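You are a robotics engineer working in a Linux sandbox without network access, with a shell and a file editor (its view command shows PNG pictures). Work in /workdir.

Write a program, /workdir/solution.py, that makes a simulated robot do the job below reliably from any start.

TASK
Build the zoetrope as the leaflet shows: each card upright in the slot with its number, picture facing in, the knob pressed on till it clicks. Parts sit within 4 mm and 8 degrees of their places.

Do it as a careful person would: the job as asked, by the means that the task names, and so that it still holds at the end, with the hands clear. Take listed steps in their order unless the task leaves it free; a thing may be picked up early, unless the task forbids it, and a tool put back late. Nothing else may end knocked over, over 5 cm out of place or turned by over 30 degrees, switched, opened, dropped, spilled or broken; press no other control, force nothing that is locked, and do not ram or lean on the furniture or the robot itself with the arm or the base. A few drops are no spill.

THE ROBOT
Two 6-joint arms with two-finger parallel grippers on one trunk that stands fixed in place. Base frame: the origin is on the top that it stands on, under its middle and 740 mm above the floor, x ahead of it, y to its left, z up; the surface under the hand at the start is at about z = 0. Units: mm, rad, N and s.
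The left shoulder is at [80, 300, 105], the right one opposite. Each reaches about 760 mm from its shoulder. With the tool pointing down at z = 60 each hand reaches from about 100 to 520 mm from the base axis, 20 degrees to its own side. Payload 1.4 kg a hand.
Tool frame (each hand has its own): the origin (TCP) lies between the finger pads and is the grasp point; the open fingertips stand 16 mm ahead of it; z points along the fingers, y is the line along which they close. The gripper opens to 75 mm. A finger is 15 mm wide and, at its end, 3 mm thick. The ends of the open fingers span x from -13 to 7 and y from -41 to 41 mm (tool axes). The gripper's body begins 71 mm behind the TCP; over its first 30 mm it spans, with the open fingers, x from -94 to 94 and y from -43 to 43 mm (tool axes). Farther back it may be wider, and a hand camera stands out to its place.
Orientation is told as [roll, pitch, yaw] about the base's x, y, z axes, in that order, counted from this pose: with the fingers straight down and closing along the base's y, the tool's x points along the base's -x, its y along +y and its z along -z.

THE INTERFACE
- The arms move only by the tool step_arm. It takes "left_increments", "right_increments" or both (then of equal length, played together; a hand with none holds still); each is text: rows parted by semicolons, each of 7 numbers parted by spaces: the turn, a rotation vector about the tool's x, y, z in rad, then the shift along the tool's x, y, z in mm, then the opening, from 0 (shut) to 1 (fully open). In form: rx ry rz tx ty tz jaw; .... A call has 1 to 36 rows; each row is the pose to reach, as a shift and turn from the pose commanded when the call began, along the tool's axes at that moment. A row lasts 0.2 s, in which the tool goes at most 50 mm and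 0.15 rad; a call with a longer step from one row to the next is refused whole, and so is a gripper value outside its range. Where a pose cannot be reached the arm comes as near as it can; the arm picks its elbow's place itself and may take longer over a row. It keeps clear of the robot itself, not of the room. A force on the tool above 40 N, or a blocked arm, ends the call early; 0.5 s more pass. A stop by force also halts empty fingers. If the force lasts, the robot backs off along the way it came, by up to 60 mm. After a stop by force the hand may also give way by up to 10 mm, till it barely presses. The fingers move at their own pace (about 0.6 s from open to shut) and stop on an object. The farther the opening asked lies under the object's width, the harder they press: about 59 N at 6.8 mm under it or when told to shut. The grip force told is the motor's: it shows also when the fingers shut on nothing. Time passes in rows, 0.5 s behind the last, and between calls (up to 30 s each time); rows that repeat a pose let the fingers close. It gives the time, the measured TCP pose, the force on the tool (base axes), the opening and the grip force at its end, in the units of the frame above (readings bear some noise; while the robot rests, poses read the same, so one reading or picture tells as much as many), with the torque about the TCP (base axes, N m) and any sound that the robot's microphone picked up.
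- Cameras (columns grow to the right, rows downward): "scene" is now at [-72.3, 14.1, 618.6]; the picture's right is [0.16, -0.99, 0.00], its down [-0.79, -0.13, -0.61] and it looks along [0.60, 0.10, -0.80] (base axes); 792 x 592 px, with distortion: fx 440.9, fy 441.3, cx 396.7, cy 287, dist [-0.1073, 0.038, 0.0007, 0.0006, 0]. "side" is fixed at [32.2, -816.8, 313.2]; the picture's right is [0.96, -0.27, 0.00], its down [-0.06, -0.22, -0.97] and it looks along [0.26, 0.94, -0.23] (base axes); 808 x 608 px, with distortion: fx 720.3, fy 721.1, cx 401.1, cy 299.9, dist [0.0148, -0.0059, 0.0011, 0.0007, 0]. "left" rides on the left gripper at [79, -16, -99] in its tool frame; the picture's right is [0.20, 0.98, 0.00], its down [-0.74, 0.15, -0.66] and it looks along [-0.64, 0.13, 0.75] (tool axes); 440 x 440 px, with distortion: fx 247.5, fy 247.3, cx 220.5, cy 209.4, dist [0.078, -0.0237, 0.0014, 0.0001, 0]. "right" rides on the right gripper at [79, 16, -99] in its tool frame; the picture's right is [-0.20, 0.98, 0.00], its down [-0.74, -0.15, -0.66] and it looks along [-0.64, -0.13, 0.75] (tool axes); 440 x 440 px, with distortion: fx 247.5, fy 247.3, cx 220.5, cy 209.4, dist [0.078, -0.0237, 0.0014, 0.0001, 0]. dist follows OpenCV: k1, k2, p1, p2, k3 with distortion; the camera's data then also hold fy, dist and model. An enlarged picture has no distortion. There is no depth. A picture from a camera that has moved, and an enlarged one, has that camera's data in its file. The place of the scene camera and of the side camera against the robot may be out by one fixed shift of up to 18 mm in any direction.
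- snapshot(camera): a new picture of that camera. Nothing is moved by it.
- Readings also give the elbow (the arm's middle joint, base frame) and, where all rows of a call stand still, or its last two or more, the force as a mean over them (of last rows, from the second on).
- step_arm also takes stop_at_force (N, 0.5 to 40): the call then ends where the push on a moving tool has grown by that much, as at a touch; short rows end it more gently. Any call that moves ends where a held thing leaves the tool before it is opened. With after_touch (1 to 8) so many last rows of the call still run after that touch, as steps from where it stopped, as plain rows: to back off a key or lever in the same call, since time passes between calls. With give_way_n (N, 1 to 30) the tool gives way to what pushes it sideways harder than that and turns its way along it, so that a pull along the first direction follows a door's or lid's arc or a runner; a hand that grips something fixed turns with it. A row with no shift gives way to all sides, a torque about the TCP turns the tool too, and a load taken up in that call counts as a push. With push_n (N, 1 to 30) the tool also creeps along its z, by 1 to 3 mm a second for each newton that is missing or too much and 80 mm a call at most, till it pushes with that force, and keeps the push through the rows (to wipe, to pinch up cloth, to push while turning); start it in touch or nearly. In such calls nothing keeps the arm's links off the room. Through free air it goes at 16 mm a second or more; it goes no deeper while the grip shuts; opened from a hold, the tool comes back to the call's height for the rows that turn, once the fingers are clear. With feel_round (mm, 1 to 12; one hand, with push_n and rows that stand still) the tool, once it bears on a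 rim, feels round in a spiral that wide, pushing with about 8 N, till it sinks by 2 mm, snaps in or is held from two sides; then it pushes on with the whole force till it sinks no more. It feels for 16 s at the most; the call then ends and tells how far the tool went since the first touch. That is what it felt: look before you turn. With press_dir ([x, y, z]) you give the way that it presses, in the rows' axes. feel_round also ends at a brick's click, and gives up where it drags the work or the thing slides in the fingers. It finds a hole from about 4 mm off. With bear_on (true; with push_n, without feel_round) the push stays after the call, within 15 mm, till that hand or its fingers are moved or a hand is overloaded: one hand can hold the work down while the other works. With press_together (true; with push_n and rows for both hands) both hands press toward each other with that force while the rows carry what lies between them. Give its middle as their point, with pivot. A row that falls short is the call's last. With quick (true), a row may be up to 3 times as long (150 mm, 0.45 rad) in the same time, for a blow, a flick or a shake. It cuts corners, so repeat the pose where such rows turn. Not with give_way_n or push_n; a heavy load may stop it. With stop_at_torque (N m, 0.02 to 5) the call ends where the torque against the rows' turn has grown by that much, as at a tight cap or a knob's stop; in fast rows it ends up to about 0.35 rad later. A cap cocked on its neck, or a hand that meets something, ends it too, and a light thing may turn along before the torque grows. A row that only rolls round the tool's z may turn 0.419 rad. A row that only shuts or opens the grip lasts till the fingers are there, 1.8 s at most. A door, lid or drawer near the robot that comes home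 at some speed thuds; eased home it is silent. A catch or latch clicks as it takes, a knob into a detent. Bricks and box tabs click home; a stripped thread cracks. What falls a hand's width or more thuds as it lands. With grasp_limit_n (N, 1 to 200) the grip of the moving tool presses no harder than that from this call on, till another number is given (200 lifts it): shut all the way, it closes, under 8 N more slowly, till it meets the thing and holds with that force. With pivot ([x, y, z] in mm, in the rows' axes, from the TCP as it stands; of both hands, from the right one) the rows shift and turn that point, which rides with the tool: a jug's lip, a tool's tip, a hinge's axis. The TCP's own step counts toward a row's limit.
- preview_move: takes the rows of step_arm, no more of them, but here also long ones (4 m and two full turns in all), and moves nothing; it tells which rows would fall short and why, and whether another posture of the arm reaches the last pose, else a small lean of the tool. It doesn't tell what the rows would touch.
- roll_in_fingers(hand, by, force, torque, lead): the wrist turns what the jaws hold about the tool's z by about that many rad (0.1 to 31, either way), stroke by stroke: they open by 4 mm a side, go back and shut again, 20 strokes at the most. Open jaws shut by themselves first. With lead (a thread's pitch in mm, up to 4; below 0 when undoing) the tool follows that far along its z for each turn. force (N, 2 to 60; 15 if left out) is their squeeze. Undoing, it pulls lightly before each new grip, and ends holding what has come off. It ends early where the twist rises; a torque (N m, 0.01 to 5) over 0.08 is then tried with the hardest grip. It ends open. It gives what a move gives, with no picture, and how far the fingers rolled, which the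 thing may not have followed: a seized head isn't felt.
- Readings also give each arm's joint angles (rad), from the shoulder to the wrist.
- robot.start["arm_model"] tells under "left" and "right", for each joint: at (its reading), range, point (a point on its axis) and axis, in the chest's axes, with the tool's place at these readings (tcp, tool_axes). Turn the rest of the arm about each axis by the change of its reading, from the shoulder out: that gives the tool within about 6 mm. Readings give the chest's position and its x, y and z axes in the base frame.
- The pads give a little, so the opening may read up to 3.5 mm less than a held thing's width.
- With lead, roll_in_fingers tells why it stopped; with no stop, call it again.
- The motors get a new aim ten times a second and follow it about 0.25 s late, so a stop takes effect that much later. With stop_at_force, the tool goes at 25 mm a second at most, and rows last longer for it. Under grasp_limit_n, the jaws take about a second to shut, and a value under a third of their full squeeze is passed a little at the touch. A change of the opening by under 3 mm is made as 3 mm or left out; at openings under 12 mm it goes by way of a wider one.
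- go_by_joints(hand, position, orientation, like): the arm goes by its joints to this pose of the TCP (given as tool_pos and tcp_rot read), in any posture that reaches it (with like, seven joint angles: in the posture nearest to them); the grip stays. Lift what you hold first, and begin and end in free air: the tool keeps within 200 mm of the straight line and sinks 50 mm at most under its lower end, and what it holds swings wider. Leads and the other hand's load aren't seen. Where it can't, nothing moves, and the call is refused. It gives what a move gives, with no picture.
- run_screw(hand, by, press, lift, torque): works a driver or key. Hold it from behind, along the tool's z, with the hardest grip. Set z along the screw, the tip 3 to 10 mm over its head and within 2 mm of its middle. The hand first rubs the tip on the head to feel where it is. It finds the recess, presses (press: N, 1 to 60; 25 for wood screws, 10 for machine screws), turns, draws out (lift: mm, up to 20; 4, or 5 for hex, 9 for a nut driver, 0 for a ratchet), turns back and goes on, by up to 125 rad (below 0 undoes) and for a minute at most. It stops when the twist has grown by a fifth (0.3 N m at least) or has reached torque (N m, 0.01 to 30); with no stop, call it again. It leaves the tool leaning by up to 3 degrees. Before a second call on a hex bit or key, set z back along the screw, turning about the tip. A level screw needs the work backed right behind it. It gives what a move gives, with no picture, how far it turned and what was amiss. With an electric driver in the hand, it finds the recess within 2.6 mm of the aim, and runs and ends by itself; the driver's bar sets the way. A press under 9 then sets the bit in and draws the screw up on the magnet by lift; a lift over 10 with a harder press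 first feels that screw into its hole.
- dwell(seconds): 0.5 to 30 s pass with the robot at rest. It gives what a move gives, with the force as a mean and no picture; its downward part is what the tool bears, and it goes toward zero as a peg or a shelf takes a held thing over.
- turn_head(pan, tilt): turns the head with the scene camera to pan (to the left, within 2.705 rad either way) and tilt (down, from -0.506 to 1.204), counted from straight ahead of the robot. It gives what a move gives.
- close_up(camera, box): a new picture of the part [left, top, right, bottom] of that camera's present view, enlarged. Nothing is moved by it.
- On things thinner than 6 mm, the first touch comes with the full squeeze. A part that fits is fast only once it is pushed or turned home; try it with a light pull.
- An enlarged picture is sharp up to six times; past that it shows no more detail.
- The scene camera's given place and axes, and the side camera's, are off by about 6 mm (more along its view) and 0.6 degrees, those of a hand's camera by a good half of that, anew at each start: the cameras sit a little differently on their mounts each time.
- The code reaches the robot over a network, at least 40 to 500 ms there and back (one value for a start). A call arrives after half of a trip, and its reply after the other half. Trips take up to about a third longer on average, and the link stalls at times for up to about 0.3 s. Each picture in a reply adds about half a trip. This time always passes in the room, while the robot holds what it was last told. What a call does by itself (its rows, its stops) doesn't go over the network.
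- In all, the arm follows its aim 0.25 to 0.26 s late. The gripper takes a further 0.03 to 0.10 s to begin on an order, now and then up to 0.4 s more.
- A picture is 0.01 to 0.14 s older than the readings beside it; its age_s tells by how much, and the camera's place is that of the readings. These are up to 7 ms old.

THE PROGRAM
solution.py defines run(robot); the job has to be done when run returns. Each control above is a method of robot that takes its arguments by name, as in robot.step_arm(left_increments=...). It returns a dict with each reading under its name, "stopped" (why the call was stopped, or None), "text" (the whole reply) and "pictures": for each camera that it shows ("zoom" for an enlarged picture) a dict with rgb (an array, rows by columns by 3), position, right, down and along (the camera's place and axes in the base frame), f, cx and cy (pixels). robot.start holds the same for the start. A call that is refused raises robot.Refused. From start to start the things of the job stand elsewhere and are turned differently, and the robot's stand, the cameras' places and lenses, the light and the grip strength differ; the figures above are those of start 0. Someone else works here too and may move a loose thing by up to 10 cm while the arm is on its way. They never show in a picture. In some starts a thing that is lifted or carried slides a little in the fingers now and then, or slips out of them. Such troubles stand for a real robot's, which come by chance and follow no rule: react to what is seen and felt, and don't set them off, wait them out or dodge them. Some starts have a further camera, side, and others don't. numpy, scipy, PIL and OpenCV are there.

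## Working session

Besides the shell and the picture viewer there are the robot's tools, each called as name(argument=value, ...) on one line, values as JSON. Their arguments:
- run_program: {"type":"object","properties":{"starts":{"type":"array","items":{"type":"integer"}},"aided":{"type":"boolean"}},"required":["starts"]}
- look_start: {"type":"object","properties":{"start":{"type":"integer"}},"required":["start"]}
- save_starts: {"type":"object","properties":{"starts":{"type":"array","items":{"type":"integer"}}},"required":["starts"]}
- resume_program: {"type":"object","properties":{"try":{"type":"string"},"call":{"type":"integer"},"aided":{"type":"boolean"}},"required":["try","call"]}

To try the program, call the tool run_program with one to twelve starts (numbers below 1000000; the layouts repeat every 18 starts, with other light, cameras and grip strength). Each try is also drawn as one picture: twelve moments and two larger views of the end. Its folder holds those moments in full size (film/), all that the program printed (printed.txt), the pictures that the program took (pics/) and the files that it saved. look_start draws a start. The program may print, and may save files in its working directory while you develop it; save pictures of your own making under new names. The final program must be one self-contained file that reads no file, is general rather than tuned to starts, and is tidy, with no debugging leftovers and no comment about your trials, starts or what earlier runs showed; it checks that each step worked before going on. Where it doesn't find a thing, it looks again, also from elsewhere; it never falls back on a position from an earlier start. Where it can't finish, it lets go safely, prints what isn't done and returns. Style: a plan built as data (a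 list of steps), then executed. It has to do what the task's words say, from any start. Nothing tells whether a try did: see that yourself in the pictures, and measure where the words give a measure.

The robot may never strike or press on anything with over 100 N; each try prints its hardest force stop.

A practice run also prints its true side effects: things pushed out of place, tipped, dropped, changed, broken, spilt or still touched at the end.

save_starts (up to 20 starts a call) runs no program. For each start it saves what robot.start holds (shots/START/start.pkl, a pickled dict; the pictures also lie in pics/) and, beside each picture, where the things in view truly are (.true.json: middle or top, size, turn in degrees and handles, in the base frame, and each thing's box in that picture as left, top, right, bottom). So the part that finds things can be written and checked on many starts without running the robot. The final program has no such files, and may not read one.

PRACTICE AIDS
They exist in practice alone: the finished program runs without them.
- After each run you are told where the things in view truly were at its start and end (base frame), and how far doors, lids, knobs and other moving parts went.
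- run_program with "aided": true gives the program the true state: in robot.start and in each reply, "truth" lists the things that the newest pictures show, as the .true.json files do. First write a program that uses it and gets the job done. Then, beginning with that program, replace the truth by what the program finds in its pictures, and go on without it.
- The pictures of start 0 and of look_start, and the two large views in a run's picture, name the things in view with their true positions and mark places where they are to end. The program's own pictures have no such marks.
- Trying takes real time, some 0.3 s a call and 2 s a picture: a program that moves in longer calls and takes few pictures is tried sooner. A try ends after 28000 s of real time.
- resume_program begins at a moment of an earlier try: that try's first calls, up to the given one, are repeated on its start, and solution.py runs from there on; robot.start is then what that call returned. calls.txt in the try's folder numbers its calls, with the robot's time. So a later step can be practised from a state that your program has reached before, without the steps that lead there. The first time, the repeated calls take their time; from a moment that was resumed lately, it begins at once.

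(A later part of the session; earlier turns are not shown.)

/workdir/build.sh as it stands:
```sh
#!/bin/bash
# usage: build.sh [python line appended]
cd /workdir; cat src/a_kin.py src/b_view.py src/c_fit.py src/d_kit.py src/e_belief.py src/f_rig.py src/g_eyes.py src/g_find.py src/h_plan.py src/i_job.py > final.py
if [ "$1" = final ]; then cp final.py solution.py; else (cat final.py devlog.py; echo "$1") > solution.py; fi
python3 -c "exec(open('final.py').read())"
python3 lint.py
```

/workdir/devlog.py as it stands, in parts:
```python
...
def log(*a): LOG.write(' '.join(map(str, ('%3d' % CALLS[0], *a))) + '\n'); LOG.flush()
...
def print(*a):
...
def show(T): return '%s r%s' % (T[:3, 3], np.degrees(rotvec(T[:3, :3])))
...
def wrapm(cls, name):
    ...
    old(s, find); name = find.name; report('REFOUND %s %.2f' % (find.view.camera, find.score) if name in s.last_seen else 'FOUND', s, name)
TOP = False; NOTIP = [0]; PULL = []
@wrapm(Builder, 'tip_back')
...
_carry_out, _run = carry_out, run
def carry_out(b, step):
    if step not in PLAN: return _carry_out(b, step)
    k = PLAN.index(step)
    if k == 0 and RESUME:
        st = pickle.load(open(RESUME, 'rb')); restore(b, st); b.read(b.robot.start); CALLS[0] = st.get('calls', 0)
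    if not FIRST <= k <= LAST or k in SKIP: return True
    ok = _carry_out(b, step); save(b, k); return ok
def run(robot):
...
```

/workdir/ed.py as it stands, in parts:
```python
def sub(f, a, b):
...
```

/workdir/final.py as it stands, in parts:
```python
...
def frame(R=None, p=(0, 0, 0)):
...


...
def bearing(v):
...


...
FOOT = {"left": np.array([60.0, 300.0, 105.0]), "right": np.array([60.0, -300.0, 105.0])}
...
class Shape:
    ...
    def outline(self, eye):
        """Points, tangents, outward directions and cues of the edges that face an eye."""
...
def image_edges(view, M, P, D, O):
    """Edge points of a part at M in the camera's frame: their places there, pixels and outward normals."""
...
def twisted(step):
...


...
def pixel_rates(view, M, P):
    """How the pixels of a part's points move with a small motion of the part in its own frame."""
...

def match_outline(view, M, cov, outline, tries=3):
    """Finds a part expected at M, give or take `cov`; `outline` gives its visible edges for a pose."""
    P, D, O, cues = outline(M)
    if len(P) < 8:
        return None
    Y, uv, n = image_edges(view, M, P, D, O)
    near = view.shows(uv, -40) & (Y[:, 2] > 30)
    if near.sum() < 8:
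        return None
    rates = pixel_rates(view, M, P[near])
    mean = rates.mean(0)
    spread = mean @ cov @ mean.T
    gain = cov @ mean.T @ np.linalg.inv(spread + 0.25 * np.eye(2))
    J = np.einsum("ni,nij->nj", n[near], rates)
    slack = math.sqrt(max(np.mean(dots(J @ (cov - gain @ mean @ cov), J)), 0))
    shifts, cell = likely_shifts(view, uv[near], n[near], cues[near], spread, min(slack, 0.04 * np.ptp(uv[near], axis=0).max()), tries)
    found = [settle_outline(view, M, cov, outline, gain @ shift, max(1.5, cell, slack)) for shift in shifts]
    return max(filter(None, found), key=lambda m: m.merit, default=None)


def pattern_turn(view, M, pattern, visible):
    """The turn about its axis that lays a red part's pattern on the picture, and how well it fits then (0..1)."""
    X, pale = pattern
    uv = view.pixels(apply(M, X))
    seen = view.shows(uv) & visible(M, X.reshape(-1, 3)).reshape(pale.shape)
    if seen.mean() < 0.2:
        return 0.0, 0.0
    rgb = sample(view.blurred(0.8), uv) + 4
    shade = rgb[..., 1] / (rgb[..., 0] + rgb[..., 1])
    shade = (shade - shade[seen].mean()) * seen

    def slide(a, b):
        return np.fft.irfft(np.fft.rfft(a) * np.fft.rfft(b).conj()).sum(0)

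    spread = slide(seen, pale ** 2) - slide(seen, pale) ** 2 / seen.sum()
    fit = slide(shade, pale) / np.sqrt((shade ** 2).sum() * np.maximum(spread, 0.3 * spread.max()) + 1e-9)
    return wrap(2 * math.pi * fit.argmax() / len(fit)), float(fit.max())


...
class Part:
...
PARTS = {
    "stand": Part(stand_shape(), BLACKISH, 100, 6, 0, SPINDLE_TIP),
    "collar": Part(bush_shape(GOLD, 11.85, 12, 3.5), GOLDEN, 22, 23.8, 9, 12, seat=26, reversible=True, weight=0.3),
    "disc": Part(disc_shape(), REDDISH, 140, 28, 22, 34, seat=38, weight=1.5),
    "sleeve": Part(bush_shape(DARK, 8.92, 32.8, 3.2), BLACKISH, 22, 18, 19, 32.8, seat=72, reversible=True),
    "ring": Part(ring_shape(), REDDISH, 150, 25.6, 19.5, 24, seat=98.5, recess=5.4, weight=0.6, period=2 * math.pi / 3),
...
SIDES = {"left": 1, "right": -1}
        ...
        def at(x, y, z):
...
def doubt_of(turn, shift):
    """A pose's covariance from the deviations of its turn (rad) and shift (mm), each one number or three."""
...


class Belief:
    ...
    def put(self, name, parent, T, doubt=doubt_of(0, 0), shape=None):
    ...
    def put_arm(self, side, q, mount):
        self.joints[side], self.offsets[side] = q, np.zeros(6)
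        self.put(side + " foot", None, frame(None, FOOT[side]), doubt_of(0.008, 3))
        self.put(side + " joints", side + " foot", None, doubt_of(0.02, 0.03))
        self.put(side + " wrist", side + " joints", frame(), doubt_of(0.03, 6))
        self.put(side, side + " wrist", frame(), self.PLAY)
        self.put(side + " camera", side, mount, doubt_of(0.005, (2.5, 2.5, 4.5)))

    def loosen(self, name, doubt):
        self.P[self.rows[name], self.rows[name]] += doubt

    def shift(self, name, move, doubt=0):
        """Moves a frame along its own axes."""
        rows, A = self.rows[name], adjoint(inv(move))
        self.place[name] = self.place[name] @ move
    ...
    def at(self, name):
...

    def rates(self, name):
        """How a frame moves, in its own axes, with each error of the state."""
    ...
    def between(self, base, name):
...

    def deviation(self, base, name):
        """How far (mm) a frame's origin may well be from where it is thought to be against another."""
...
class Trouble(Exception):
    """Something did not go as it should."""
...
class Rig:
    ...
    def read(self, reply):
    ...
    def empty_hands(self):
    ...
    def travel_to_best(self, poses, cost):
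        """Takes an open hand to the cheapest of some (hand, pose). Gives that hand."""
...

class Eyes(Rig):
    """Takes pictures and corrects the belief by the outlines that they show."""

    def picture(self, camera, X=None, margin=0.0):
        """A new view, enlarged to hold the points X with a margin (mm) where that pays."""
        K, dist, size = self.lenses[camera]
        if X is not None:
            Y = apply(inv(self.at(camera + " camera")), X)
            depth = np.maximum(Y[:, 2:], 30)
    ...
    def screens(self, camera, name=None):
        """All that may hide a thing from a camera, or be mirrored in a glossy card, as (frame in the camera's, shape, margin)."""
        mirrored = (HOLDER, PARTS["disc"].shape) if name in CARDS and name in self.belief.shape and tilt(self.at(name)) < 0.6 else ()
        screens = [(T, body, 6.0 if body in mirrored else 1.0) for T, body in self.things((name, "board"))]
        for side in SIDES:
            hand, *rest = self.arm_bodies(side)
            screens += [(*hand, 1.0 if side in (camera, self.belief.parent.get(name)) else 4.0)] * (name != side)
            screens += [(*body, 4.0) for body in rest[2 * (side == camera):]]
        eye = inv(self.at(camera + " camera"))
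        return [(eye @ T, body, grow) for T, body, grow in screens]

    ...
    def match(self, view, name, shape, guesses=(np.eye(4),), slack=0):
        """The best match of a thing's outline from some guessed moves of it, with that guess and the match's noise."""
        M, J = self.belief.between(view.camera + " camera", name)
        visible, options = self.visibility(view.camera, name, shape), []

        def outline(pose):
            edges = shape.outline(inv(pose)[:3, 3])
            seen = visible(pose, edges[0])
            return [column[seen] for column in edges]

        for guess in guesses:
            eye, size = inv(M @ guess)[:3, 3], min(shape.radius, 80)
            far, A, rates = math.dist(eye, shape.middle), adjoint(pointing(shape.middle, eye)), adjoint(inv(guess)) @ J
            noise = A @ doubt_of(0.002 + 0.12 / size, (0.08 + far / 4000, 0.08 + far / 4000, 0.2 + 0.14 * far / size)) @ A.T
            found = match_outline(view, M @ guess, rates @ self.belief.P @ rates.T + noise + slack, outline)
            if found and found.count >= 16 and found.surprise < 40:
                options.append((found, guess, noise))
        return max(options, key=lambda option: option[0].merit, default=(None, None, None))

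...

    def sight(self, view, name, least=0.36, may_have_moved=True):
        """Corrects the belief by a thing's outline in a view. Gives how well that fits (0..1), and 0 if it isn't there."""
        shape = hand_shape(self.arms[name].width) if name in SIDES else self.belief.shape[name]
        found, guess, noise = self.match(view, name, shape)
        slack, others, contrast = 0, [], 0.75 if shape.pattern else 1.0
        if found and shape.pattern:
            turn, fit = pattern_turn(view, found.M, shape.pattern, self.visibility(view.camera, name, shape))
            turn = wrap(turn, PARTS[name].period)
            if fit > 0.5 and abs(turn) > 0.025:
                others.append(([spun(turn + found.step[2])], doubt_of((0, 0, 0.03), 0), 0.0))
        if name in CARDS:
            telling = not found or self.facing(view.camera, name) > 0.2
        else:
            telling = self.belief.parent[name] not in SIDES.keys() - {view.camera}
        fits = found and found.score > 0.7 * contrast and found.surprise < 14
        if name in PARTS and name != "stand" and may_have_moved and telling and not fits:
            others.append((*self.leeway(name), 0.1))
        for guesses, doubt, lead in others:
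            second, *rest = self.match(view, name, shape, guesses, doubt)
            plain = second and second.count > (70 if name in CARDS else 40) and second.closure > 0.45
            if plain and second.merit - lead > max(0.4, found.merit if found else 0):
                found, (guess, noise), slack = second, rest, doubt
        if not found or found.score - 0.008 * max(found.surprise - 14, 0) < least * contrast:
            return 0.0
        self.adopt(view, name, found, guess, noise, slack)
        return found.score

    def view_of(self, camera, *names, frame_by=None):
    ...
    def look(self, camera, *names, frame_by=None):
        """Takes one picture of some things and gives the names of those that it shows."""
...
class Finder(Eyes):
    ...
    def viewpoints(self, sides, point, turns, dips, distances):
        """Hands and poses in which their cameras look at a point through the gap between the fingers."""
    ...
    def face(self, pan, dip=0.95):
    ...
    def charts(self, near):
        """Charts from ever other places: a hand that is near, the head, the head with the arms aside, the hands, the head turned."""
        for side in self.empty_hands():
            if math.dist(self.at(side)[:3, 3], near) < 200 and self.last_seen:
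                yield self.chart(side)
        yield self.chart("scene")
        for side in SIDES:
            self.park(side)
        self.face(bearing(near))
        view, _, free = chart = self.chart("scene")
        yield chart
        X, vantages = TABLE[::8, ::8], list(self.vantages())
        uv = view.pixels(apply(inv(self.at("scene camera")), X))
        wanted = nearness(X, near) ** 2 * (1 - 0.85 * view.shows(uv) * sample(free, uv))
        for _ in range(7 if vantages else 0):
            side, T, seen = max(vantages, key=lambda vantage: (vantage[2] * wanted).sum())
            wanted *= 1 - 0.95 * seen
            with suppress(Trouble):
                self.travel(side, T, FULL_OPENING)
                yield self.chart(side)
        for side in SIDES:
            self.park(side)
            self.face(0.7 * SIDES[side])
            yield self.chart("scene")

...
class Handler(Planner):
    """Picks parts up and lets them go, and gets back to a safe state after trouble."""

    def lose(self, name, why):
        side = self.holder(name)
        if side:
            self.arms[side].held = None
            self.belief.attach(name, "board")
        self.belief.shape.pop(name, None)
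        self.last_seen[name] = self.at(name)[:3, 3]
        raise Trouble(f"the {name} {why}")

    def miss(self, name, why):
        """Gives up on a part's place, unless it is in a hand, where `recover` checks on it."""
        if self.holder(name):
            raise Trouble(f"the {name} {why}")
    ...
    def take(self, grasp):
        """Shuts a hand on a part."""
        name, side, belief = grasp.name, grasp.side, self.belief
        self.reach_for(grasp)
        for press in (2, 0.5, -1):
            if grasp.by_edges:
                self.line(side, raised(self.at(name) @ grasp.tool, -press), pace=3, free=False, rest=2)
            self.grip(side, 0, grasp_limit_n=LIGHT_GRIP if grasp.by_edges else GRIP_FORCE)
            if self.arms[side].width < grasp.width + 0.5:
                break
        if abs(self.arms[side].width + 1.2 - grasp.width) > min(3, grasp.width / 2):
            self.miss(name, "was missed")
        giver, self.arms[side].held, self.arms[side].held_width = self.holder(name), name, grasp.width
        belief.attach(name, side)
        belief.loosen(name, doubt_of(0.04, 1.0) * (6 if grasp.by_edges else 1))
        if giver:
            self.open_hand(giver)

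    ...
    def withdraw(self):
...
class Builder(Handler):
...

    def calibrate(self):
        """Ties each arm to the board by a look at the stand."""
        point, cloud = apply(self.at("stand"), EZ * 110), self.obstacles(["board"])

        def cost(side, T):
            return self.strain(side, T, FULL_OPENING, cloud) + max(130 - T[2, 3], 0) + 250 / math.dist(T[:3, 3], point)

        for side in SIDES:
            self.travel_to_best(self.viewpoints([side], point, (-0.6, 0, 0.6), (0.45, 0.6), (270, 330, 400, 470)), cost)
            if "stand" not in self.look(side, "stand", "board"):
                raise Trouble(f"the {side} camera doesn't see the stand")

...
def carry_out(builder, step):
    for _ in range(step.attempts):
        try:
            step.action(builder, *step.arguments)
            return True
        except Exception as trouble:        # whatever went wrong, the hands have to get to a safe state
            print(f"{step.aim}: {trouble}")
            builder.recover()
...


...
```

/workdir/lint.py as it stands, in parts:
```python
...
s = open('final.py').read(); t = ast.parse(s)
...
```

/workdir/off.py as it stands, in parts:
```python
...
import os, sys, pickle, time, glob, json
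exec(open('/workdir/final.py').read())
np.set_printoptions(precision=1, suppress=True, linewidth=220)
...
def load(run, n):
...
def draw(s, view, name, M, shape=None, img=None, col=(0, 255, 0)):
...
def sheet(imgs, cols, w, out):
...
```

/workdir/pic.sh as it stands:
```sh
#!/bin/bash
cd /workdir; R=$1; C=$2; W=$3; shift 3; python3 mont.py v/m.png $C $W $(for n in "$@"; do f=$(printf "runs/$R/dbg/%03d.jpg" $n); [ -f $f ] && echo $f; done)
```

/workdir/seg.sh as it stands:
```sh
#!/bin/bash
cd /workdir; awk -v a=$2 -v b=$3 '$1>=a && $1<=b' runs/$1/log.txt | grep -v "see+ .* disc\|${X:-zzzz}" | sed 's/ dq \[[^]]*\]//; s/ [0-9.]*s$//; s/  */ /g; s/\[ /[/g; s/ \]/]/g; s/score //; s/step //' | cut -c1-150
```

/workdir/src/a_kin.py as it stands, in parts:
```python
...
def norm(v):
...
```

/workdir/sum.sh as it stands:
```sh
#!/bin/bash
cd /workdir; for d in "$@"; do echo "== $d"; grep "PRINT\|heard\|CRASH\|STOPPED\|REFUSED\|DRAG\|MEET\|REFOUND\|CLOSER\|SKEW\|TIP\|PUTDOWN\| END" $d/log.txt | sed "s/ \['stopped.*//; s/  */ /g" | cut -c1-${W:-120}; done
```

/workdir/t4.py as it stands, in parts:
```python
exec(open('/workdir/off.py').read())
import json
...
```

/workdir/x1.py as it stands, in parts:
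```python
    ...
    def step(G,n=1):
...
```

```bash
cd /workdir && ./pic.sh 035_start7457 3 520 30 141 175 491 563 1327; ./seg.sh 035_start7457 136 240 | grep -v "see+ .* trial" | grep "scene\|PRINT\|REFOUND\|PICK\|grip" | head -70
```

```text
141 see scene stand 0.63/0.57 n 97 sur 1.6 [-0.5 -0.1 0.2] [-0. -0. -0.]
141 see scene board 0.85/0.83 n 434 sur 2.9 [0.5 -0. -0.] [-0.1 0.2 -0.1]
142 see scene card 1 0.90/0.88 n 161 sur 0.7 [1.4 -1. -2.1] [0.3 0.1 0.2]
142 REFOUND scene 0.88 card 1 [344.1 -324. 41.1] tilt 0 yaw -0
151 grip left 0 -> 27.2 16.4
153 grip left 43 -> 43.2 0.0
156 PICK card 1 right cost 9.4 lean 15 at [344. -323.8 10.2] q [-0. 0. 2. 1.1 0.4 1.5] to [401.4 -20.2 51.4] [0.7 0.6 1. 1.2 0.1 0.]
164 grip right 0 -> 0.0 11.5
164 PRINT stand card 1 in its slot: the card 1 was missed
165 grip right 13.0 -> 13.0 0.0
171 REFOUND right 0.27 card 1 [440.1 -218.7 32.7] tilt 93 yaw 152
175 see scene stand 0.58/0.44 n 94 sur 0.5 [0.1 -0.1 -0.3] [-0. -0.1 -0.]
175 see scene board 0.91/0.91 n 342 sur 2.3 [0.4 -0. 0.] [-0.1 0.2 -0.1]
185 see scene stand 0.43/0.40 n 106 sur 3.3 [-2.7 -1.8 -8.5] [-0.2 0.2 -0.]
185 see scene board 0.91/0.91 n 360 sur 1.2 [0.6 3.5 -2.6] [-0.2 0. 0.]
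186 see scene card 1 0.91/0.90 n 163 sur 0.0 [0.1 -0. -0.2] [0.1 -0. 0.1]
186 REFOUND scene 0.90 card 1 [342.9 -321.7 41.7] tilt 0 yaw -1
188 PICK card 1 right cost 13.8 lean 30 at [342.9 -321.6 10.7] q [-0.2 0.1 1.9 1.2 0.6 1.7] to [401.3 -19.2 51.8] [0.7 0.3 1.5 0.7 0.1 0.]
200 grip right 0 -> 2.2 36.7
205 see scene disc 0.70/0.69 n 750 sur 0.3 [-2.3 0.4 -0.7] [0.2 0. -0.1]
205 see scene card 1 0.24/0.11 n 101 sur 9.3 [11.3 5.7 11.4] [-0.8 -0.8 -0.2]
205 see+ scene card 1 0.35/0.14 n 75 sur 15.2 [16.2 7.4 23.4] [2.3 -5.3 -1.2]
205 PRINT stand card 1 in its slot: the card 1 is not to be seen at its slot
210 see scene disc 0.71/0.70 n 749 sur 0.0 [-0. -0. 0.1] [0. -0. -0.]
210 see scene card 1 0.23/0.10 n 123 sur 3.2 [7.2 6.1 7.8] [-0.9 0.6 0.2]
210 see+ scene card 1 0.61/0.59 n 209 sur 23.5 [28.5 27.3 -4.6] [-4.2 1.8 -0.5]
214 see scene disc 0.73/0.71 n 727 sur 0.2 [-0.3 -0.1 0.5] [-0.1 -0. -0.]
214 see scene card 1 0.58/0.51 n 177 sur 2.1 [2. -2.1 -2.2] [-0. 0.6 -0.5]
214 see+ scene card 1 0.58/0.51 n 177 sur 1.2 [1.9 -2.1 -2.2] [-0. 0.7 -0.6]
218 see scene disc 0.73/0.72 n 726 sur 0.2 [-0.4 -0.1 0.5] [-0. -0. -0.]
218 see scene card 1 0.58/0.50 n 179 sur 0.9 [1.4 -0.4 -1.2] [0. 0.2 -0.1]
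218 see+ scene card 1 0.58/0.50 n 179 sur 0.4 [1.3 -0.4 -1.2] [0. 0.3 -0.1]
222 see scene disc 0.73/0.72 n 726 sur 9.9 [0.3 -0.1 -0.2] [0.6 0.5 0.3]
222 see scene card 1 0.52/0.48 n 161 sur 0.5 [1.1 -0.2 -1.9] [0.1 0.1 0.1]
222 see+ scene card 1 0.51/0.47 n 161 sur 0.4 [1.3 -0.2 -2.1] [0.1 0.2 0.1]
223 grip right 15.2 -> 15.2 0.0
227 see scene disc 0.75/0.74 n 730 sur 2.6 [-0.5 -0.1 0.6] [-0.3 -0.3 0.3]
227 see scene card 1 0.55/0.44 n 137 sur 5.9 [0.1 0.2 -0.9] [1.6 2.1 0.9]
227 see+ scene card 1 0.54/0.43 n 135 sur 0.9 [0.8 0.2 -1.9] [1.7 2.4 1.]
227 PICK card 2 right cost 4.9 lean 25 at [248.7 -176.2 11.4] q [0.6 -0.3 2.3 0.8 0.4 0.8] to [370. -35.3 52.1] [0.7 0.4 1.4 0.9 -0.2 -0.5]
229 PRINT stand card 2 in its slot: the card 2 is not where it was
232 see scene disc 0.74/0.72 n 730 sur 1.0 [-0.4 -0.1 0.4] [-0.2 -0.1 -0.]
232 see scene card 1 0.85/0.69 n 163 sur 20.9 [0.3 0.2 -1.2] [2.4 2.2 5.9]
237 REFOUND right 0.92 card 2 [253.5 -144.1 42.1] tilt 1 yaw -1
237 PICK card 2 right cost 7.1 lean 35 at [253.1 -143.5 11.1] q [0.6 -0.3 2.3 0.6 0.5 0.8] to [369.8 -35.3 52.2] [0.7 0.3 1.6 0.8 -0.3 -0.5]
```

View /workdir/v/m.png

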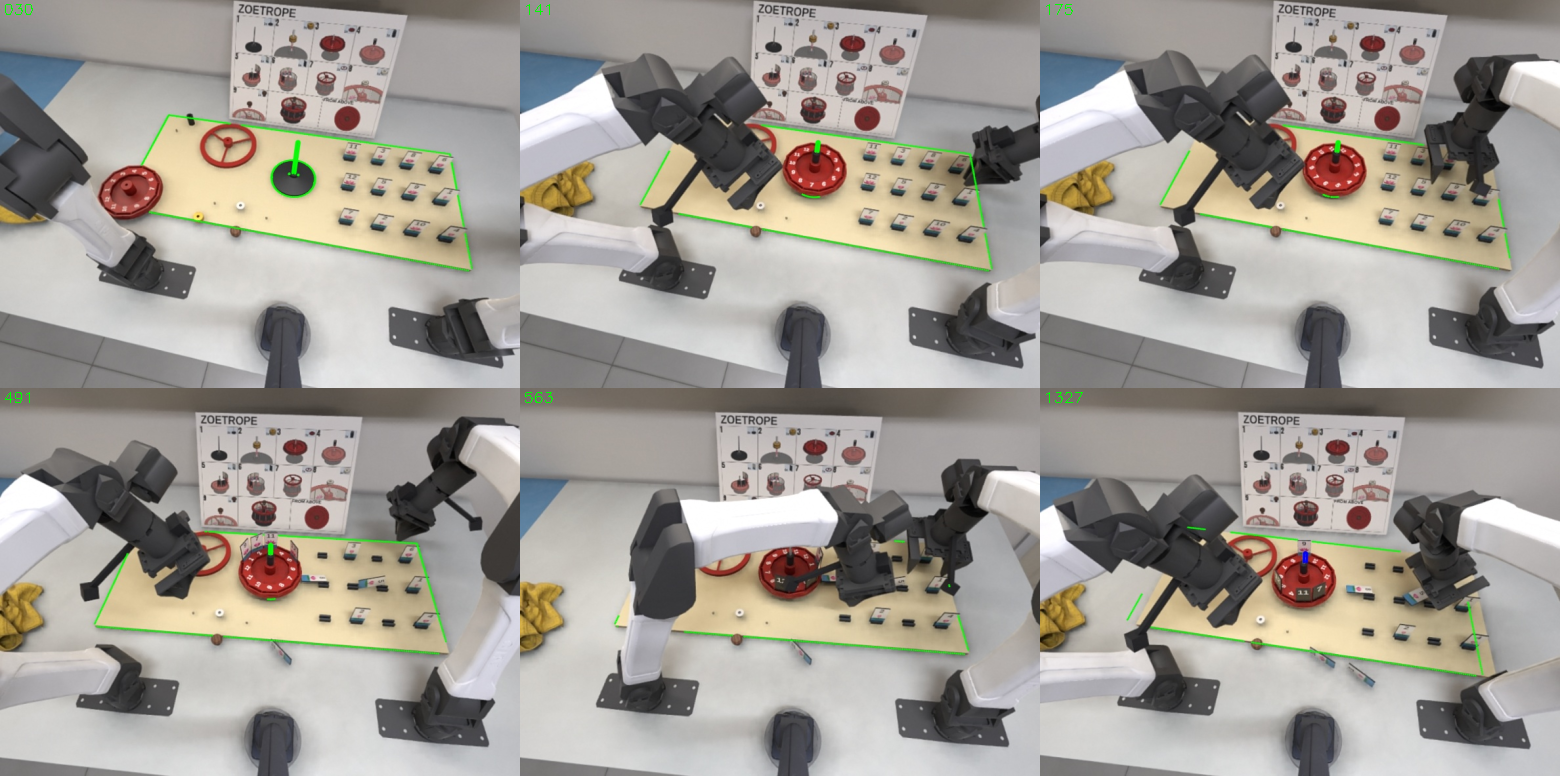

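```bash
cd /workdir && cat > t2.py <<'E'
import re, glob, numpy as np, pickle
rows=[]
for f in sorted(glob.glob('runs/0*/log.txt')):
    if '7457' in f: continue
    cur=None
    for l in open(f):
        m = re.match(r'\s*(\d+) PICK (card \d+|\w+) (\w+) ', l)
        if m: cur=[m.group(2), m.group(3), 0]
        if ' grip ' in l or 'PRINT' in l: cur=None
        m = re.match(r'\s*(\d+)\s+see (\w+) (.+?) score ([\d.]+)/([\d.-]+) n (\d+) sur ([\d.]+) step \[([^\]]*)\]', l)
        if m and cur and m.group(3)==cur[0] and m.group(2)==cur[1]:
            st = np.linalg.norm([float(x) for x in m.group(8).split()])
            rows.append((f.split('/')[1], int(m.group(1)), m.group(2), m.group(3), float(m.group(4)), float(m.group(5)), int(m.group(6)), float(m.group(7)), st, cur[2])); cur[2]+=1
pickle.dump(rows, open('v/picks.pkl','wb'))
for kind in ('card','collar','disc','sleeve','ring','washer','knob'):
    for stage in (0,1):
        r=[x for x in rows if x[3].startswith(kind) and min(x[9],1)==stage]
        print(kind, stage, len(r), np.percentile([x[4] for x in r],[0,1,3,10,50]).round(2), 'step', np.percentile([x[8] for x in r],[50,90,99,100]).round(1))
for r in sorted([x for x in rows if x[3].startswith('card') and x[9]==0],key=lambda r:r[4])[:16]: print(*r[:8], '%.0f'%r[8], r[9])
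E
python3 t2.py; ls -d runs/*/dbg | wc -l; du -sh runs
```

```text
card 0 439 [0.02 0.25 0.61 0.76 0.87] step [ 3.1  5.9 14.7 19.8]
card 1 584 [0.36 0.62 0.68 0.74 0.86] step [1.1 2.1 3.1 4. ]
collar 0 55 [0.18 0.19 0.21 0.67 0.8 ] step [ 7.4 18.7 26.7 26.9]
collar 1 81 [0.66 0.66 0.68 0.77 0.84] step [0.9 2.2 4.2 5.6]
disc 0 45 [0.43 0.43 0.44 0.49 0.55] step [ 5.8  9.6 15.3 15.9]
disc 1 65 [0.42 0.43 0.44 0.5  0.58] step [0.6 1.3 1.7 1.8]
sleeve 0 52 [0.02 0.03 0.06 0.81 0.88] step [ 2.4  6.8 13.9 16. ]
sleeve 1 88 [0.75 0.8  0.82 0.88 0.94] step [0.8 1.6 2.  2.1]
ring 0 34 [0.84 0.84 0.84 0.85 0.88] step [1.2 2.5 3.5 4. ]
ring 1 51 [0.79 0.8  0.82 0.83 0.85] step [0.6 1.3 1.7 1.7]
washer 0 33 [0.75 0.75 0.76 0.79 0.86] step [6.6 7.9 8.3 8.4]
washer 1 44 [0.71 0.71 0.72 0.75 0.8 ] step [0.9 1.5 2.  2.2]
knob 0 34 [0.67 0.67 0.68 0.77 0.82] step [1.8 3.3 4.7 4.9]
knob 1 51 [0.63 0.64 0.64 0.75 0.81] step [0.8 1.6 2.2 2.4]
017_start3 427 right card 3 0.02 0.02 112 2.5 8 0
033_start77 558 left card 1 0.12 0.08 178 4.2 9 0
017_start10 311 left card 2 0.18 0.14 158 4.2 2 0
017_start10 349 left card 2 0.18 0.14 160 4.5 1 0
017_start10 227 right card 1 0.24 0.21 144 10.4 6 0
017_start0 144 right card 1 0.26 0.22 140 2.2 6 0
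017_start10 281 left card 2 0.33 0.24 157 24.6 3 0
017_start0 378 left card 4 0.35 0.26 111 3.6 5 0
017_start3 363 right card 3 0.42 0.43 40 6.8 4 0
017_start1 405 right card 3 0.44 0.32 130 6.8 8 0
034_start85 891 right card 12 0.46 0.26 130 4.7 6 0
035_start10745 230 right card 4 0.58 0.58 82 1.2 4 0
034_start81 134 right card 1 0.59 0.54 130 6.4 20 0
035_start1003 277 right card 6 0.6 0.62 86 3.3 4 0
035_start2017 318 right card 4 0.64 0.44 120 2.2 6 0
034_start85 937 right card 3 0.65 0.61 191 2.6 2 0
98
18G	runs
```

```bash
cd /workdir && cp -r src bak/src_035 && sed -n '/    def travel(/,$p' src/f_rig.py; grep -n "def empty_hands" -A4 src/*.py; grep -n "def __init__" -A22 src/f_rig.py | sed -n '/robot/,$p' | head -30; cat runs/0*/log.txt | grep PRINT | sed 's/.*: the //; s/card [0-9]*/card/' | sort | uniq -c | sort -rn | head -20; cat ed.py
```

```text
    def travel(self, side, T, jaw=None, **options):
        goal = self.belief.joints_for(side, T)
        if joint_margin(goal) < -0.1:
            raise Trouble(f"the {side} arm can't reach")
        goal = np.clip(goal, Q_LOW + 0.02, Q_HIGH - 0.02)
        crowded = not self.arms[other(side)].held and gap(self.arm_bodies(side, goal), points_of(self.arm_bodies(other(side)))) < 35
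        path = not crowded and self.route(side, goal, jaw)
        if not path and T is not PARKED[side]:
            self.park(other(side))
            path = self.route(side, goal, jaw)
        if not path:
            raise Trouble(f"the {side} arm has no clear way")
        self.drive(side, path, jaw=jaw, **options)

    def travel_to_best(self, poses, cost):
        """Takes an open hand to the cheapest of some (hand, pose). Gives that hand."""
        costs = [cost(*pose) for pose in poses]
        if min(costs, default=math.inf) == math.inf:
            raise Trouble("there is no room for a hand to look from")
        side, T = poses[np.argmin(costs)]
        self.travel(side, T, FULL_OPENING)
        return side

    def park(self, side, **options):
        if stride(PARKED[side], self.at(side)) > 40:
            self.travel(side, PARKED[side], **options)
src/f_rig.py:104:    def empty_hands(self):
src/f_rig.py-105-        return [side for side, arm in self.arms.items() if not arm.held]
src/f_rig.py-106-
src/f_rig.py-107-    # Room
src/f_rig.py-108-
74-    """The robot's arms and cameras, tied to the belief."""
75-
76:    def __init__(self, robot):
77-        self.robot, self.belief, self.lenses, self.heard = robot, Belief(), {}, ""
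78-        self.arms, self.spare_room = {side: Arm(side) for side in SIDES}, SPARE_ROOM
79-        self.at = self.belief.at
80-        for camera in CAMERAS:
81-            picture = robot.start["pictures"].get(camera) or robot.snapshot(camera=camera)["pictures"][camera]
82-            self.lenses[camera] = (*lens_of(picture), np.array(picture["rgb"].shape[1::-1]))
83-            if camera in SIDES:
84-                pose = pose_of(camera, robot.start)
85-                self.belief.put_arm(camera, inverse(camera, pose), inv(pose) @ camera_frame(picture))
86-                self.arms[camera].aim = pose
87-            else:
88-                self.belief.put("mast", None, frame(), doubt_of(0, 9))
89-                self.belief.put("head", "mast", camera_frame(picture))
90-                self.belief.put("scene camera", "head", frame(), doubt_of(0.012, (5, 5, 8)))
91-        self.read(robot.start)
92-
93-    def read(self, reply):
94-        self.reply = reply
95-        self.heard += str(reply.get("heard", ""))
96-        for side, arm in self.arms.items():
97-            q = inverse(side, pose_of(side, reply))
98-            self.belief.moved(side, joints_of(side, reply) if q is None else q)
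     25 card is not where it was
     23 card is nowhere to be seen
     11 right arm can't reach
     11 card doesn't go into its slot
     10 left arm can't reach
     10 held thing left the tool; the commanded pose is now the measured one
     10 card is not over its slot
      8 card is not in the fingers
      7 right arm has no clear way
      7 card is not to be seen at its slot
      6 right arm stopped: out of reach
      6 card lies where no hand can take it
      5 fingers don't get round the card that way
      5 collar is nowhere to be seen
      5 card doesn't show from close by
      4 slot of the card is out of reach
      4 sleeve is not where it was
      4 collar is not where it was
      3 washer is not where it was
      3 card was missed
def sub(f, a, b):
    f = '/workdir/' + (f if '.' in f else 'src/' + f + '.py')
    s = open(f).read(); assert s.count(a) == 1, (f, a, s.count(a)); open(f, 'w').write(s.replace(a, b))
def between(f, a, z, b):
    """replaces from the start of a up to (not including) z"""
    f = '/workdir/' + (f if '.' in f else 'src/' + f + '.py')
    s = open(f).read(); assert s.count(a) == 1, (f, a, s.count(a)); i = s.index(a); j = s.index(z, i + len(a)) if z else len(s)
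    open(f, 'w').write(s[:i] + b + s[j:])
```

```bash
cd /workdir && cat > e.py <<'E'
exec(open('ed.py').read())
sub('c_fit', '''def match_outline(view, M, cov, outline, tries=3):
    """Finds a part expected at M, give or take `cov`; `outline` gives its visible edges for a pose."""
    P, D, O, cues = outline(M)
    if len(P) < 8:
        return None
    Y, uv, n = image_edges(view, M, P, D, O)
''', '''def starts_within(cov):
    """Steps from which to search a pose's covariance: none at first, then one each way along its wide axes."""
    variances, axes = np.linalg.eigh(cov[3:, 3:])
    wide = [cov[:, 3:] @ axis / math.sqrt(variance) for variance, axis in zip(variances, axes.T) if variance > 16]
    return [np.zeros(6)] + [s * step for step in reversed(wide) for s in (-1.6, 1.6)]


def match_outline(view, M, cov, outline, start, tries=3):
    """Finds a part expected at M, give or take `cov`, about the step `start`; `outline` gives its visible edges for a pose."""
    now = M @ twisted(start)
    P, D, O, cues = outline(now)
    if len(P) < 8:
        return None
    Y, uv, n = image_edges(view, now, P, D, O)
''')
sub('c_fit', 'rates = pixel_rates(view, M, P[near])', 'rates = pixel_rates(view, now, P[near])')
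sub('c_fit', 'outline, gain @ shift, max', 'outline, start + gain @ shift, max')
sub('g_eyes', '''            found = match_outline(view, M @ guess, rates @ self.belief.P @ rates.T + noise + slack, outline)
            if found and found.count >= 16 and found.surprise < 40:
                options.append((found, guess, noise))
''', '''            cov = rates @ self.belief.P @ rates.T
            for start in starts_within(cov):
                found = match_outline(view, M @ guess, cov + noise + slack, outline, start)
                if found and found.count >= 16 and found.surprise < 40:
                    options.append((found, guess, noise))
                    if found.closure > 0.7:
                        break
''')
sub('g_eyes', '''        if not found or found.score - 0.008 * max(found.surprise - 14, 0) < least * contrast:
            return 0.0
''', '''        if not found:
            return 0.0
        far_off = np.clip(0.012 * (norm(found.step[3:]) - 6), 0, 0.24)
        if found.score - 0.008 * max(found.surprise - 14, 0) < max(least, LEAST_FIT + far_off) * contrast:
            return 0.0
''')
sub('g_eyes', 'def sight(self, view, name, least=0.36,', 'def sight(self, view, name, least=LEAST_FIT,')
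sub('g_eyes', 'class Eyes(Rig):', 'LEAST_FIT = 0.36\n\n\nclass Eyes(Rig):')
E
python3 e.py && cp final.py bak/final_035.py && ./build.sh "" && cat > t5.py <<'E'
import sys
src = open('/workdir/off.py').read()
if sys.argv[1]=='old': src = src.replace('/workdir/final.py','/workdir/bak/final_035.py')
exec(src)
rows = pickle.load(open('v/picks.pkl','rb'))
rows = [('035_start7457',123,'right','card 1')] + [r for r in rows if r[9]==0 and (r[8]>6 or r[4]<0.6) and r[0][:3]>='033']
out=[]
for r in rows:
    try: s, view = load(r[0], r[1])
    except Exception as e: continue
    name=r[3]; M0=s.belief.between(view.camera, name)[0]; t=time.time(); dev=s.belief.deviation(view.camera+' camera', name)
    sc = s.sight(view, name); M1=s.belief.between(view.camera, name)[0]
    out.append((r[:4], sc, M1[:3,3], M0[:3,3], time.time()-t, dev))
pickle.dump(out, open('v/cmp_%s.pkl'%sys.argv[1],'wb'))
E
(python3 t5.py old & python3 t5.py new; wait); python3 - <<'E'
import pickle, numpy as np
np.set_printoptions(precision=1, suppress=True)
a,b=[pickle.load(open('/workdir/v/cmp_%s.pkl'%k,'rb')) for k in ('old','new')]
print(len(a), sum(x[4] for x in a), sum(x[4] for x in b))
for x,y in zip(a,b):
    if abs(x[1]-y[1])>0.03 or np.linalg.norm(x[2]-y[2])>1.5: print(x[0], '%.2f %.2f'%(x[1],y[1]), x[2]-x[3], y[2]-y[3], 'dev %.1f'%x[5])
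E
```

```text
unused: [] lines 2657 longest 152
84 5.13048529624939 8.721189022064209
('035_start7457', 123, 'right', 'card 1') 0.45 0.82 [-23.5  -7.   -1.2] [ 13.8 -11.9  -3.4] dev 9.1
('035_start10745', 230, 'right', 'card 4') 0.56 0.64 [ 2.  -0.7 -0.3] [-2.  -1.   5.5] dev 4.7
('035_start21893', 125, 'right', 'card 1') 0.76 0.80 [15.7 -8.  -4.3] [15.7 -8.  -4.2] dev 8.9
```

```bash
cd /workdir && ./seg.sh 035_start10745 228 236; cat > t6.py <<'E'
exec(open('/workdir/off.py').read())
s, view = load('035_start10745', 230)
f = s.match(view, 'card 4', s.belief.shape['card 4'])[0]
print(f.score, f.closure, f.count, f.surprise)
sheet([cv2.imread('runs/035_start10745/dbg/230.jpg'), draw(s, view, 'card 4', f.M)], 2, 600, 'v/m.png')
E
python3 t6.py
```

```text
228 see right disc 0.56/0.51 n 334 sur 0.2 [0.3 0.3 -0.2] [-0.1 0.1 -0.]
228 see right sleeve 0.55/0.56 n 115 sur 3.8 [1.1 1.3 -1.6] [0.1 -0.4 -0.2]
228 see+ right sleeve 0.54/0.53 n 119 sur 2.9 [1.2 1.4 -1.5] [0.6 -0.8 -0.3]
228 PICK card 4 right cost 9.3 lean 10 at [270.4 -421.2 9.6] q [-0.8 0.1 2. 1.2 0.1 -0.7] to [323. -117.7 50.5] [0.9 0.2 1.7 1.3 -0.2 1.6]
229 drive right by [-106.2 -337.2 -59.5] short [-0.6 -0.3 1.4] F [-0.6, 0.2, 1.5] w 18.9
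230 see right card 4 0.58/0.58 n 82 sur 1.2 [-0.9 -0.1 -3.5] [-0. 0.2 0.4]
230 see right board 0.94/0.94 n 34 sur 4.8 [1.4 -0.8 -0.4] [-0.5 0.1 -0.6]
231 drive right by [-1.3 0.5 -40.3] short [0.4 -1.4 -0.5] F [-1.3, -0.4, 1.6] w 18.9
232 see right card 4 0.63/0.64 n 86 sur 0.8 [0.8 -0. 0.6] [-0.2 0.1 -0.3]
232 see right board 0.94/0.94 n 24 sur 4.2 [-2.1 0.4 1.] [-0. 0.3 0.1]
233 grip right 0 -> 2.2 52.0
234 drive right by [0.2 -0. 30.] short [-0.2 -0.1 -1.1] F [-0.8, 1.5, -3.1] w 2.2
234 in hand [0.5 -1.1 1.3] r[-0.2 0. -0.1]
236 drive right by [41.9 279.6 39.2] short [-2.8 -1.7 -1.4] F [-1.9, -3.2, -1.8] w 2.2
0.6365279 0.6425214756114179 78 2.8375288447955915
```

View /workdir/v/m.png

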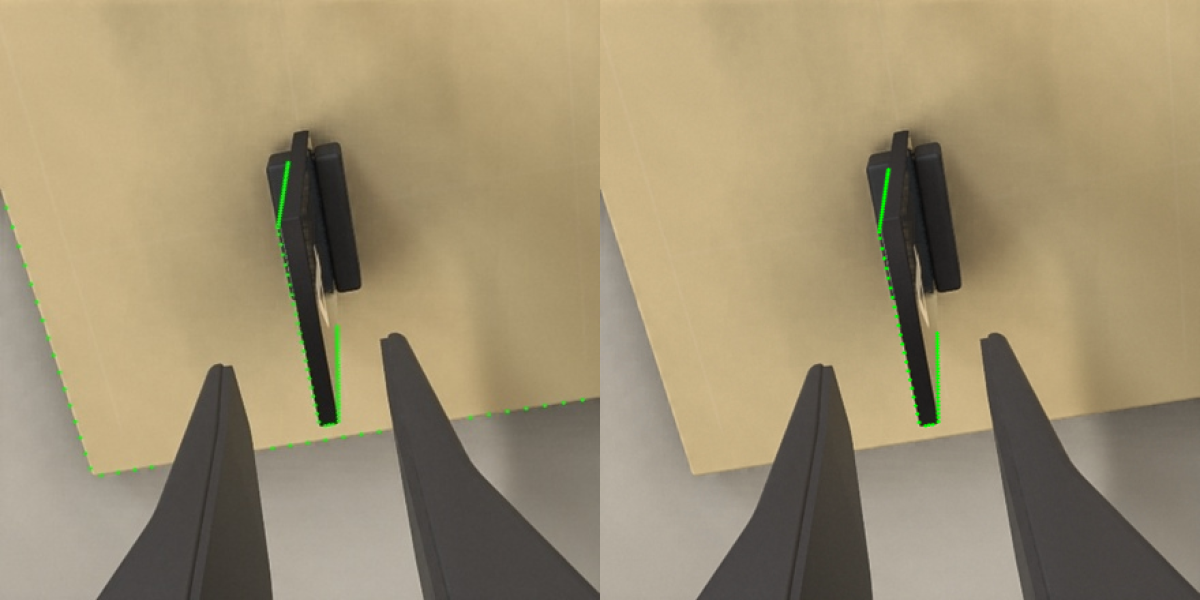

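```bash
cd /workdir && cat > e.py <<'E'
exec(open('ed.py').read())
between('c_fit', 'def starts_within(cov):', 'def match_outline', '')
sub('c_fit', '''def pattern_turn(view''', '''def search_outline(view, M, cov, extra, outline):
    """As `match_outline` within `cov` + `extra`. Where `cov` is wide and the match poor, a plainly better one is sought farther out."""
    variances, axes = np.linalg.eigh(cov[3:, 3:])
    wide, best = [cov[:, 3:] @ axis / math.sqrt(variance) for variance, axis in zip(variances, axes.T) if variance > 16], None
    for start in [np.zeros(6)] + [s * step for step in reversed(wide) for s in (-1.6, 1.6)]:
        found = match_outline(view, M, cov + extra, outline, start)
        if found and found.count >= 16 and found.surprise < 40 and (not best or found.merit + found.closure > best.merit + best.closure + 0.2):
            best = found
        if best and best.closure > 0.7:
            break
    return best


def pattern_turn(view''')
between('g_eyes', '            cov = rates @ self.belief.P @ rates.T\n', '        return max(options', '''            found = search_outline(view, M @ guess, rates @ self.belief.P @ rates.T, noise + slack, outline)
            if found:
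                options.append((found, guess, noise))
''')
sub('e_belief', '''        self.put(side + " foot", None, frame(None, FOOT[side]), doubt_of(0.008, 3))
        self.put(side + " joints", side + " foot", None, doubt_of(0.02, 0.03))
        self.put(side + " wrist", side + " joints", frame(), doubt_of(0.03, 6))
''', '''        self.put(side + " foot", None, frame(None, FOOT[side]))
        self.put(side + " joints", side + " foot", None)
        self.put(side + " wrist", side + " joints", frame())
''')
sub('e_belief', '''doubt_of(0.005, (2.5, 2.5, 4.5)))

''', '''doubt_of(0.005, (2.5, 2.5, 4.5)))
        self.loosen_arm(side)

    def loosen_arm(self, side):
        for link, doubt in ((" foot", doubt_of(0.008, 3)), (" joints", doubt_of(0.02, 0.03)), (" wrist", doubt_of(0.03, 6))):
            self.loosen(side + link, doubt)

''')
sub('i_job', '''    def calibrate(self):
        """Ties each arm to the board by a look at the stand."""
''', '''    def centre_marks(self):
        return ["disc"] * (self.belief.parent.get("disc") == "stand" and "disc" in self.belief.shape) + ["stand"]

    def calibrate(self):
        """Ties each free arm to the board by a look at the stand."""
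''')
sub('i_job', '''        for side in SIDES:
            self.travel_to_best(self.viewpoints([side], point, (-0.6, 0, 0.6), (0.45, 0.6), (270, 330, 400, 470)), cost)
            if "stand" not in self.look(side, "stand", "board"):
                raise Trouble(f"the {side} camera doesn't see the stand")
''', '''        for side in self.empty_hands():
            self.travel_to_best(self.viewpoints([side], point, (-0.6, 0, 0.6), (0.45, 0.6), (270, 330, 400, 470)), cost)
            if not set(self.look(side, *self.centre_marks(), "board")) - {"board"}:
                raise Trouble(f"the {side} camera doesn't see the stand")

    def reorient(self):
        """Doubts what was learnt of the arms and of where things are, and checks it all by sight."""
        self.astray = False
        if "board" not in self.belief.shape:
            return
        self.withdraw()
        self.face(bearing(self.at("stand")[:3, 3]))
        self.belief.loosen("board", doubt_of((0, 0, 0.04), (15, 15, 0)))
        self.look("scene", *self.centre_marks(), "board")
        for name in [name for name in PARTS if name in self.belief.shape and self.belief.parent[name] == "board"]:
            self.sight(self.view_of("scene", name), name, 0.6)
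        for side in self.empty_hands():
            self.belief.loosen_arm(side)
        self.calibrate()
''')
sub('i_job', '''        if abs(self.arms[side].width + 1.2 - grasp.width) > min(3, grasp.width / 2):
''', '''        if abs(self.arms[side].width + 1.2 - grasp.width) > min(3, grasp.width / 2):
            self.astray = not grasp.by_edges
''')
sub('i_job', '''    """Picks parts up and lets them go, and gets back to a safe state after trouble."""

''', '''    """Picks parts up and lets them go, and gets back to a safe state after trouble."""

    def __init__(self, robot):
        super().__init__(robot)
        self.astray = False         # whether the fingers have belied what the pictures seemed to show

''')
sub('i_job', '''    for _ in range(step.attempts):
        try:
''', '''    for attempt in range(step.attempts):
        try:
            if builder.astray or attempt == 3:
                builder.reorient()
''')
sub('devlog.py', "TOP = False;", """@wrapm(Builder, 'reorient')
def _(old, s): log('REORIENT'); old(s); log('REORIENTED', show(s.at('board')))
REOR = ()
TOP = False;""")
sub('devlog.py', "    ok = _carry_out(b, step)", "    b.astray |= k in REOR\n    ok = _carry_out(b, step)")
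sub('sum.sh', 'PRINT', r'REORIENT\|PRINT')
E
python3 e.py && ./build.sh "REOR=(5,6,8,11,16,20,22,23)" && python3 t5.py new && cat > t7.py <<'E'
import pickle, numpy as np
np.set_printoptions(precision=1, suppress=True)
a,b=[pickle.load(open('/workdir/v/cmp_%s.pkl'%k,'rb')) for k in ('old','new')]
print(len(a), sum(x[4] for x in a), sum(x[4] for x in b))
for x,y in zip(a,b):
    if abs(x[1]-y[1])>0.03 or np.linalg.norm(x[2]-y[2])>1.5: print(x[0], '%.2f %.2f'%(x[1],y[1]), x[2]-x[3], y[2]-y[3], 'dev %.1f'%x[5])
E
python3 t7.py
cat > t8.py <<'E'
import sys, re, random
src = open('/workdir/off.py').read()
if sys.argv[1]=='old': src = src.replace('/workdir/final.py','/workdir/bak/final_035.py')
exec(src)
pics={}
for f in sorted(glob.glob('runs/03[345]*/log.txt')):
    if '7457' in f: continue
    for l in open(f):
        m = re.match(r'\s*(\d+)\s+see(\+?) (\w+) (.+?) (score ([\d.]+)/([\d.-]+) n (\d+) sur ([\d.]+) step \[([^\]]*)\]|nothing)', l)
        if m and (not m.group(2) or m.group(4)=='trial'):
            st = np.linalg.norm([float(x) for x in m.group(10).split()]) if m.group(10) else 0
            pics.setdefault((f.split('/')[1], int(m.group(1))), []).append((m.group(3), m.group(4), st, float(m.group(7) or 0)))
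keys=[k for k,v in pics.items() if len({x[0] for x in v})==1 and all(x[1]!='trial' for x in v) and any(x[2]>3.5 and x[3]<0.7 for x in v)]
random.seed(0); random.shuffle(keys); out=[]
print(len(keys))
for k in keys[:700]:
    try: s, view = load(*k)
    except Exception as e: continue
    for cam, name, _, _ in pics[k]:
        if name not in s.belief.shape or cam!=view.camera: continue
        c=cam+' camera'; M0=s.belief.between(c, name)[0]; t=time.time(); dev=s.belief.deviation(c, name)
        sc = s.sight(view, name); M1=s.belief.between(c, name)[0]
        out.append(((*k,cam,name), sc, M1[:3,3], M0[:3,3], time.time()-t, dev))
pickle.dump(out, open('v/cmp_%s.pkl'%sys.argv[1],'wb'))
E
(python3 t8.py old & python3 t8.py new; wait); python3 t7.py | head -50
```

```text
unused: [] lines 2689 longest 152
84 5.13048529624939 6.102299213409424
('035_start7457', 123, 'right', 'card 1') 0.45 0.82 [-23.5  -7.   -1.2] [ 13.8 -11.9  -3.4] dev 9.1
('035_start21893', 125, 'right', 'card 1') 0.76 0.80 [15.7 -8.  -4.3] [15.7 -8.  -4.2] dev 8.9
383
383
894 74.54537749290466 79.71213984489441
('035_start2017', 318, 'right', 'card 4') 0.63 0.78 [ 3.9 -0.2  3.5] [ 3.9 -0.2 -0.6] dev 4.3
('035_start2017', 318, 'right', 'board') 0.00 0.00 [0. 0. 0.] [0. 0. 0.] dev 2.3
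('034_start85', 83, 'left', 'stand') 0.57 0.66 [-4.9  1.9  1.1] [-5.1  1.9  1.2] dev 5.6
('034_start85', 955, 'left', 'card 3') 0.88 0.89 [ 0.2 -3.  13.2] [ 0.2 -2.1  2. ] dev 7.9
('034_start85', 955, 'left', 'board') 0.89 0.86 [ 1.2 -4.3 -3.3] [ 0.4 -0.7 -0.5] dev 5.5
('034_start82', 37, 'left', 'board') 0.58 0.00 [ 36.6 -12.3 -61.3] [0. 0. 0.] dev 23.6
('035_start21893', 125, 'right', 'card 1') 0.76 0.80 [-11.1  -7.6 -12.2] [-11.   -7.6 -12.2] dev 8.9
('034_start85', 316, 'right', 'board') 0.00 0.82 [0. 0. 0.] [ 4.8 -0.5  1.2] dev 4.7
('034_start85', 316, 'right', 'card 5') 0.74 0.84 [ 5.7  2.  -3.6] [0.9 7.  2. ] dev 4.6
('034_start85', 316, 'right', 'card 7') 0.83 0.82 [3.3 0.9 2.4] [0.1 5.  1.9] dev 2.0
('034_start85', 316, 'right', 'card 10') 0.68 0.64 [ 0.3 -1.5 -0.8] [ 2.4  5.6 -2.1] dev 1.6
('034_start85', 316, 'right', 'card 12') 0.71 0.62 [ 0.6  0.4 -1.6] [ 0.2  0.8 -0.9] dev 1.0
('035_start4111', 242, 'right', 'card 4') 0.72 0.77 [ 0.9 -3.1 -2. ] [ 0.5 -2.7 -3. ] dev 5.0
('035_start4111', 242, 'right', 'board') 0.94 0.94 [-0.6  1.3 -4.2] [0.2 0.2 0. ] dev 4.1
('034_start85', 300, 'scene', 'stand') 0.52 0.69 [ 8.9 -2.2  3.5] [ 8.9 -1.2 -4.5] dev 10.4
('034_start85', 300, 'scene', 'board') 0.89 0.90 [-1.8 -0.3  3. ] [-3.   0.1  5.2] dev 3.2
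('035_start4111', 606, 'right', 'washer') 0.37 0.00 [ 0.5  0.1 -0.3] [0. 0. 0.] dev 0.6
('035_start32964', 504, 'left', 'board') 0.60 0.78 [5.5 2.5 7.7] [-1.4 -0.5 -1.4] dev 5.2
('035_start32964', 504, 'left', 'card 9') 0.44 0.49 [-4.6  0.8 -0.4] [ 0.9 -0.8 -0.5] dev 2.6
('034_start83', 111, 'left', 'stand') 0.00 0.54 [0. 0. 0.] [-1.1 -1.1  0.2] dev 4.7
('034_start83', 111, 'left', 'board') 0.81 0.69 [-2.7 -1.2 -2.5] [-1.4  0.7 -3.5] dev 4.7
('034_start83', 111, 'left', 'card 4') 0.71 0.43 [ 3.5 -0.3 -2.5] [ 0.2 -1.   0.6] dev 4.2
('034_start83', 111, 'left', 'card 8') 0.61 0.61 [-2.6  1.3  3. ] [-0.   6.8 -3.3] dev 3.1
('034_start83', 111, 'left', 'card 10') 0.62 0.60 [ 0.3 -0.2  0.2] [-4.   8.  -0.9] dev 1.2
```

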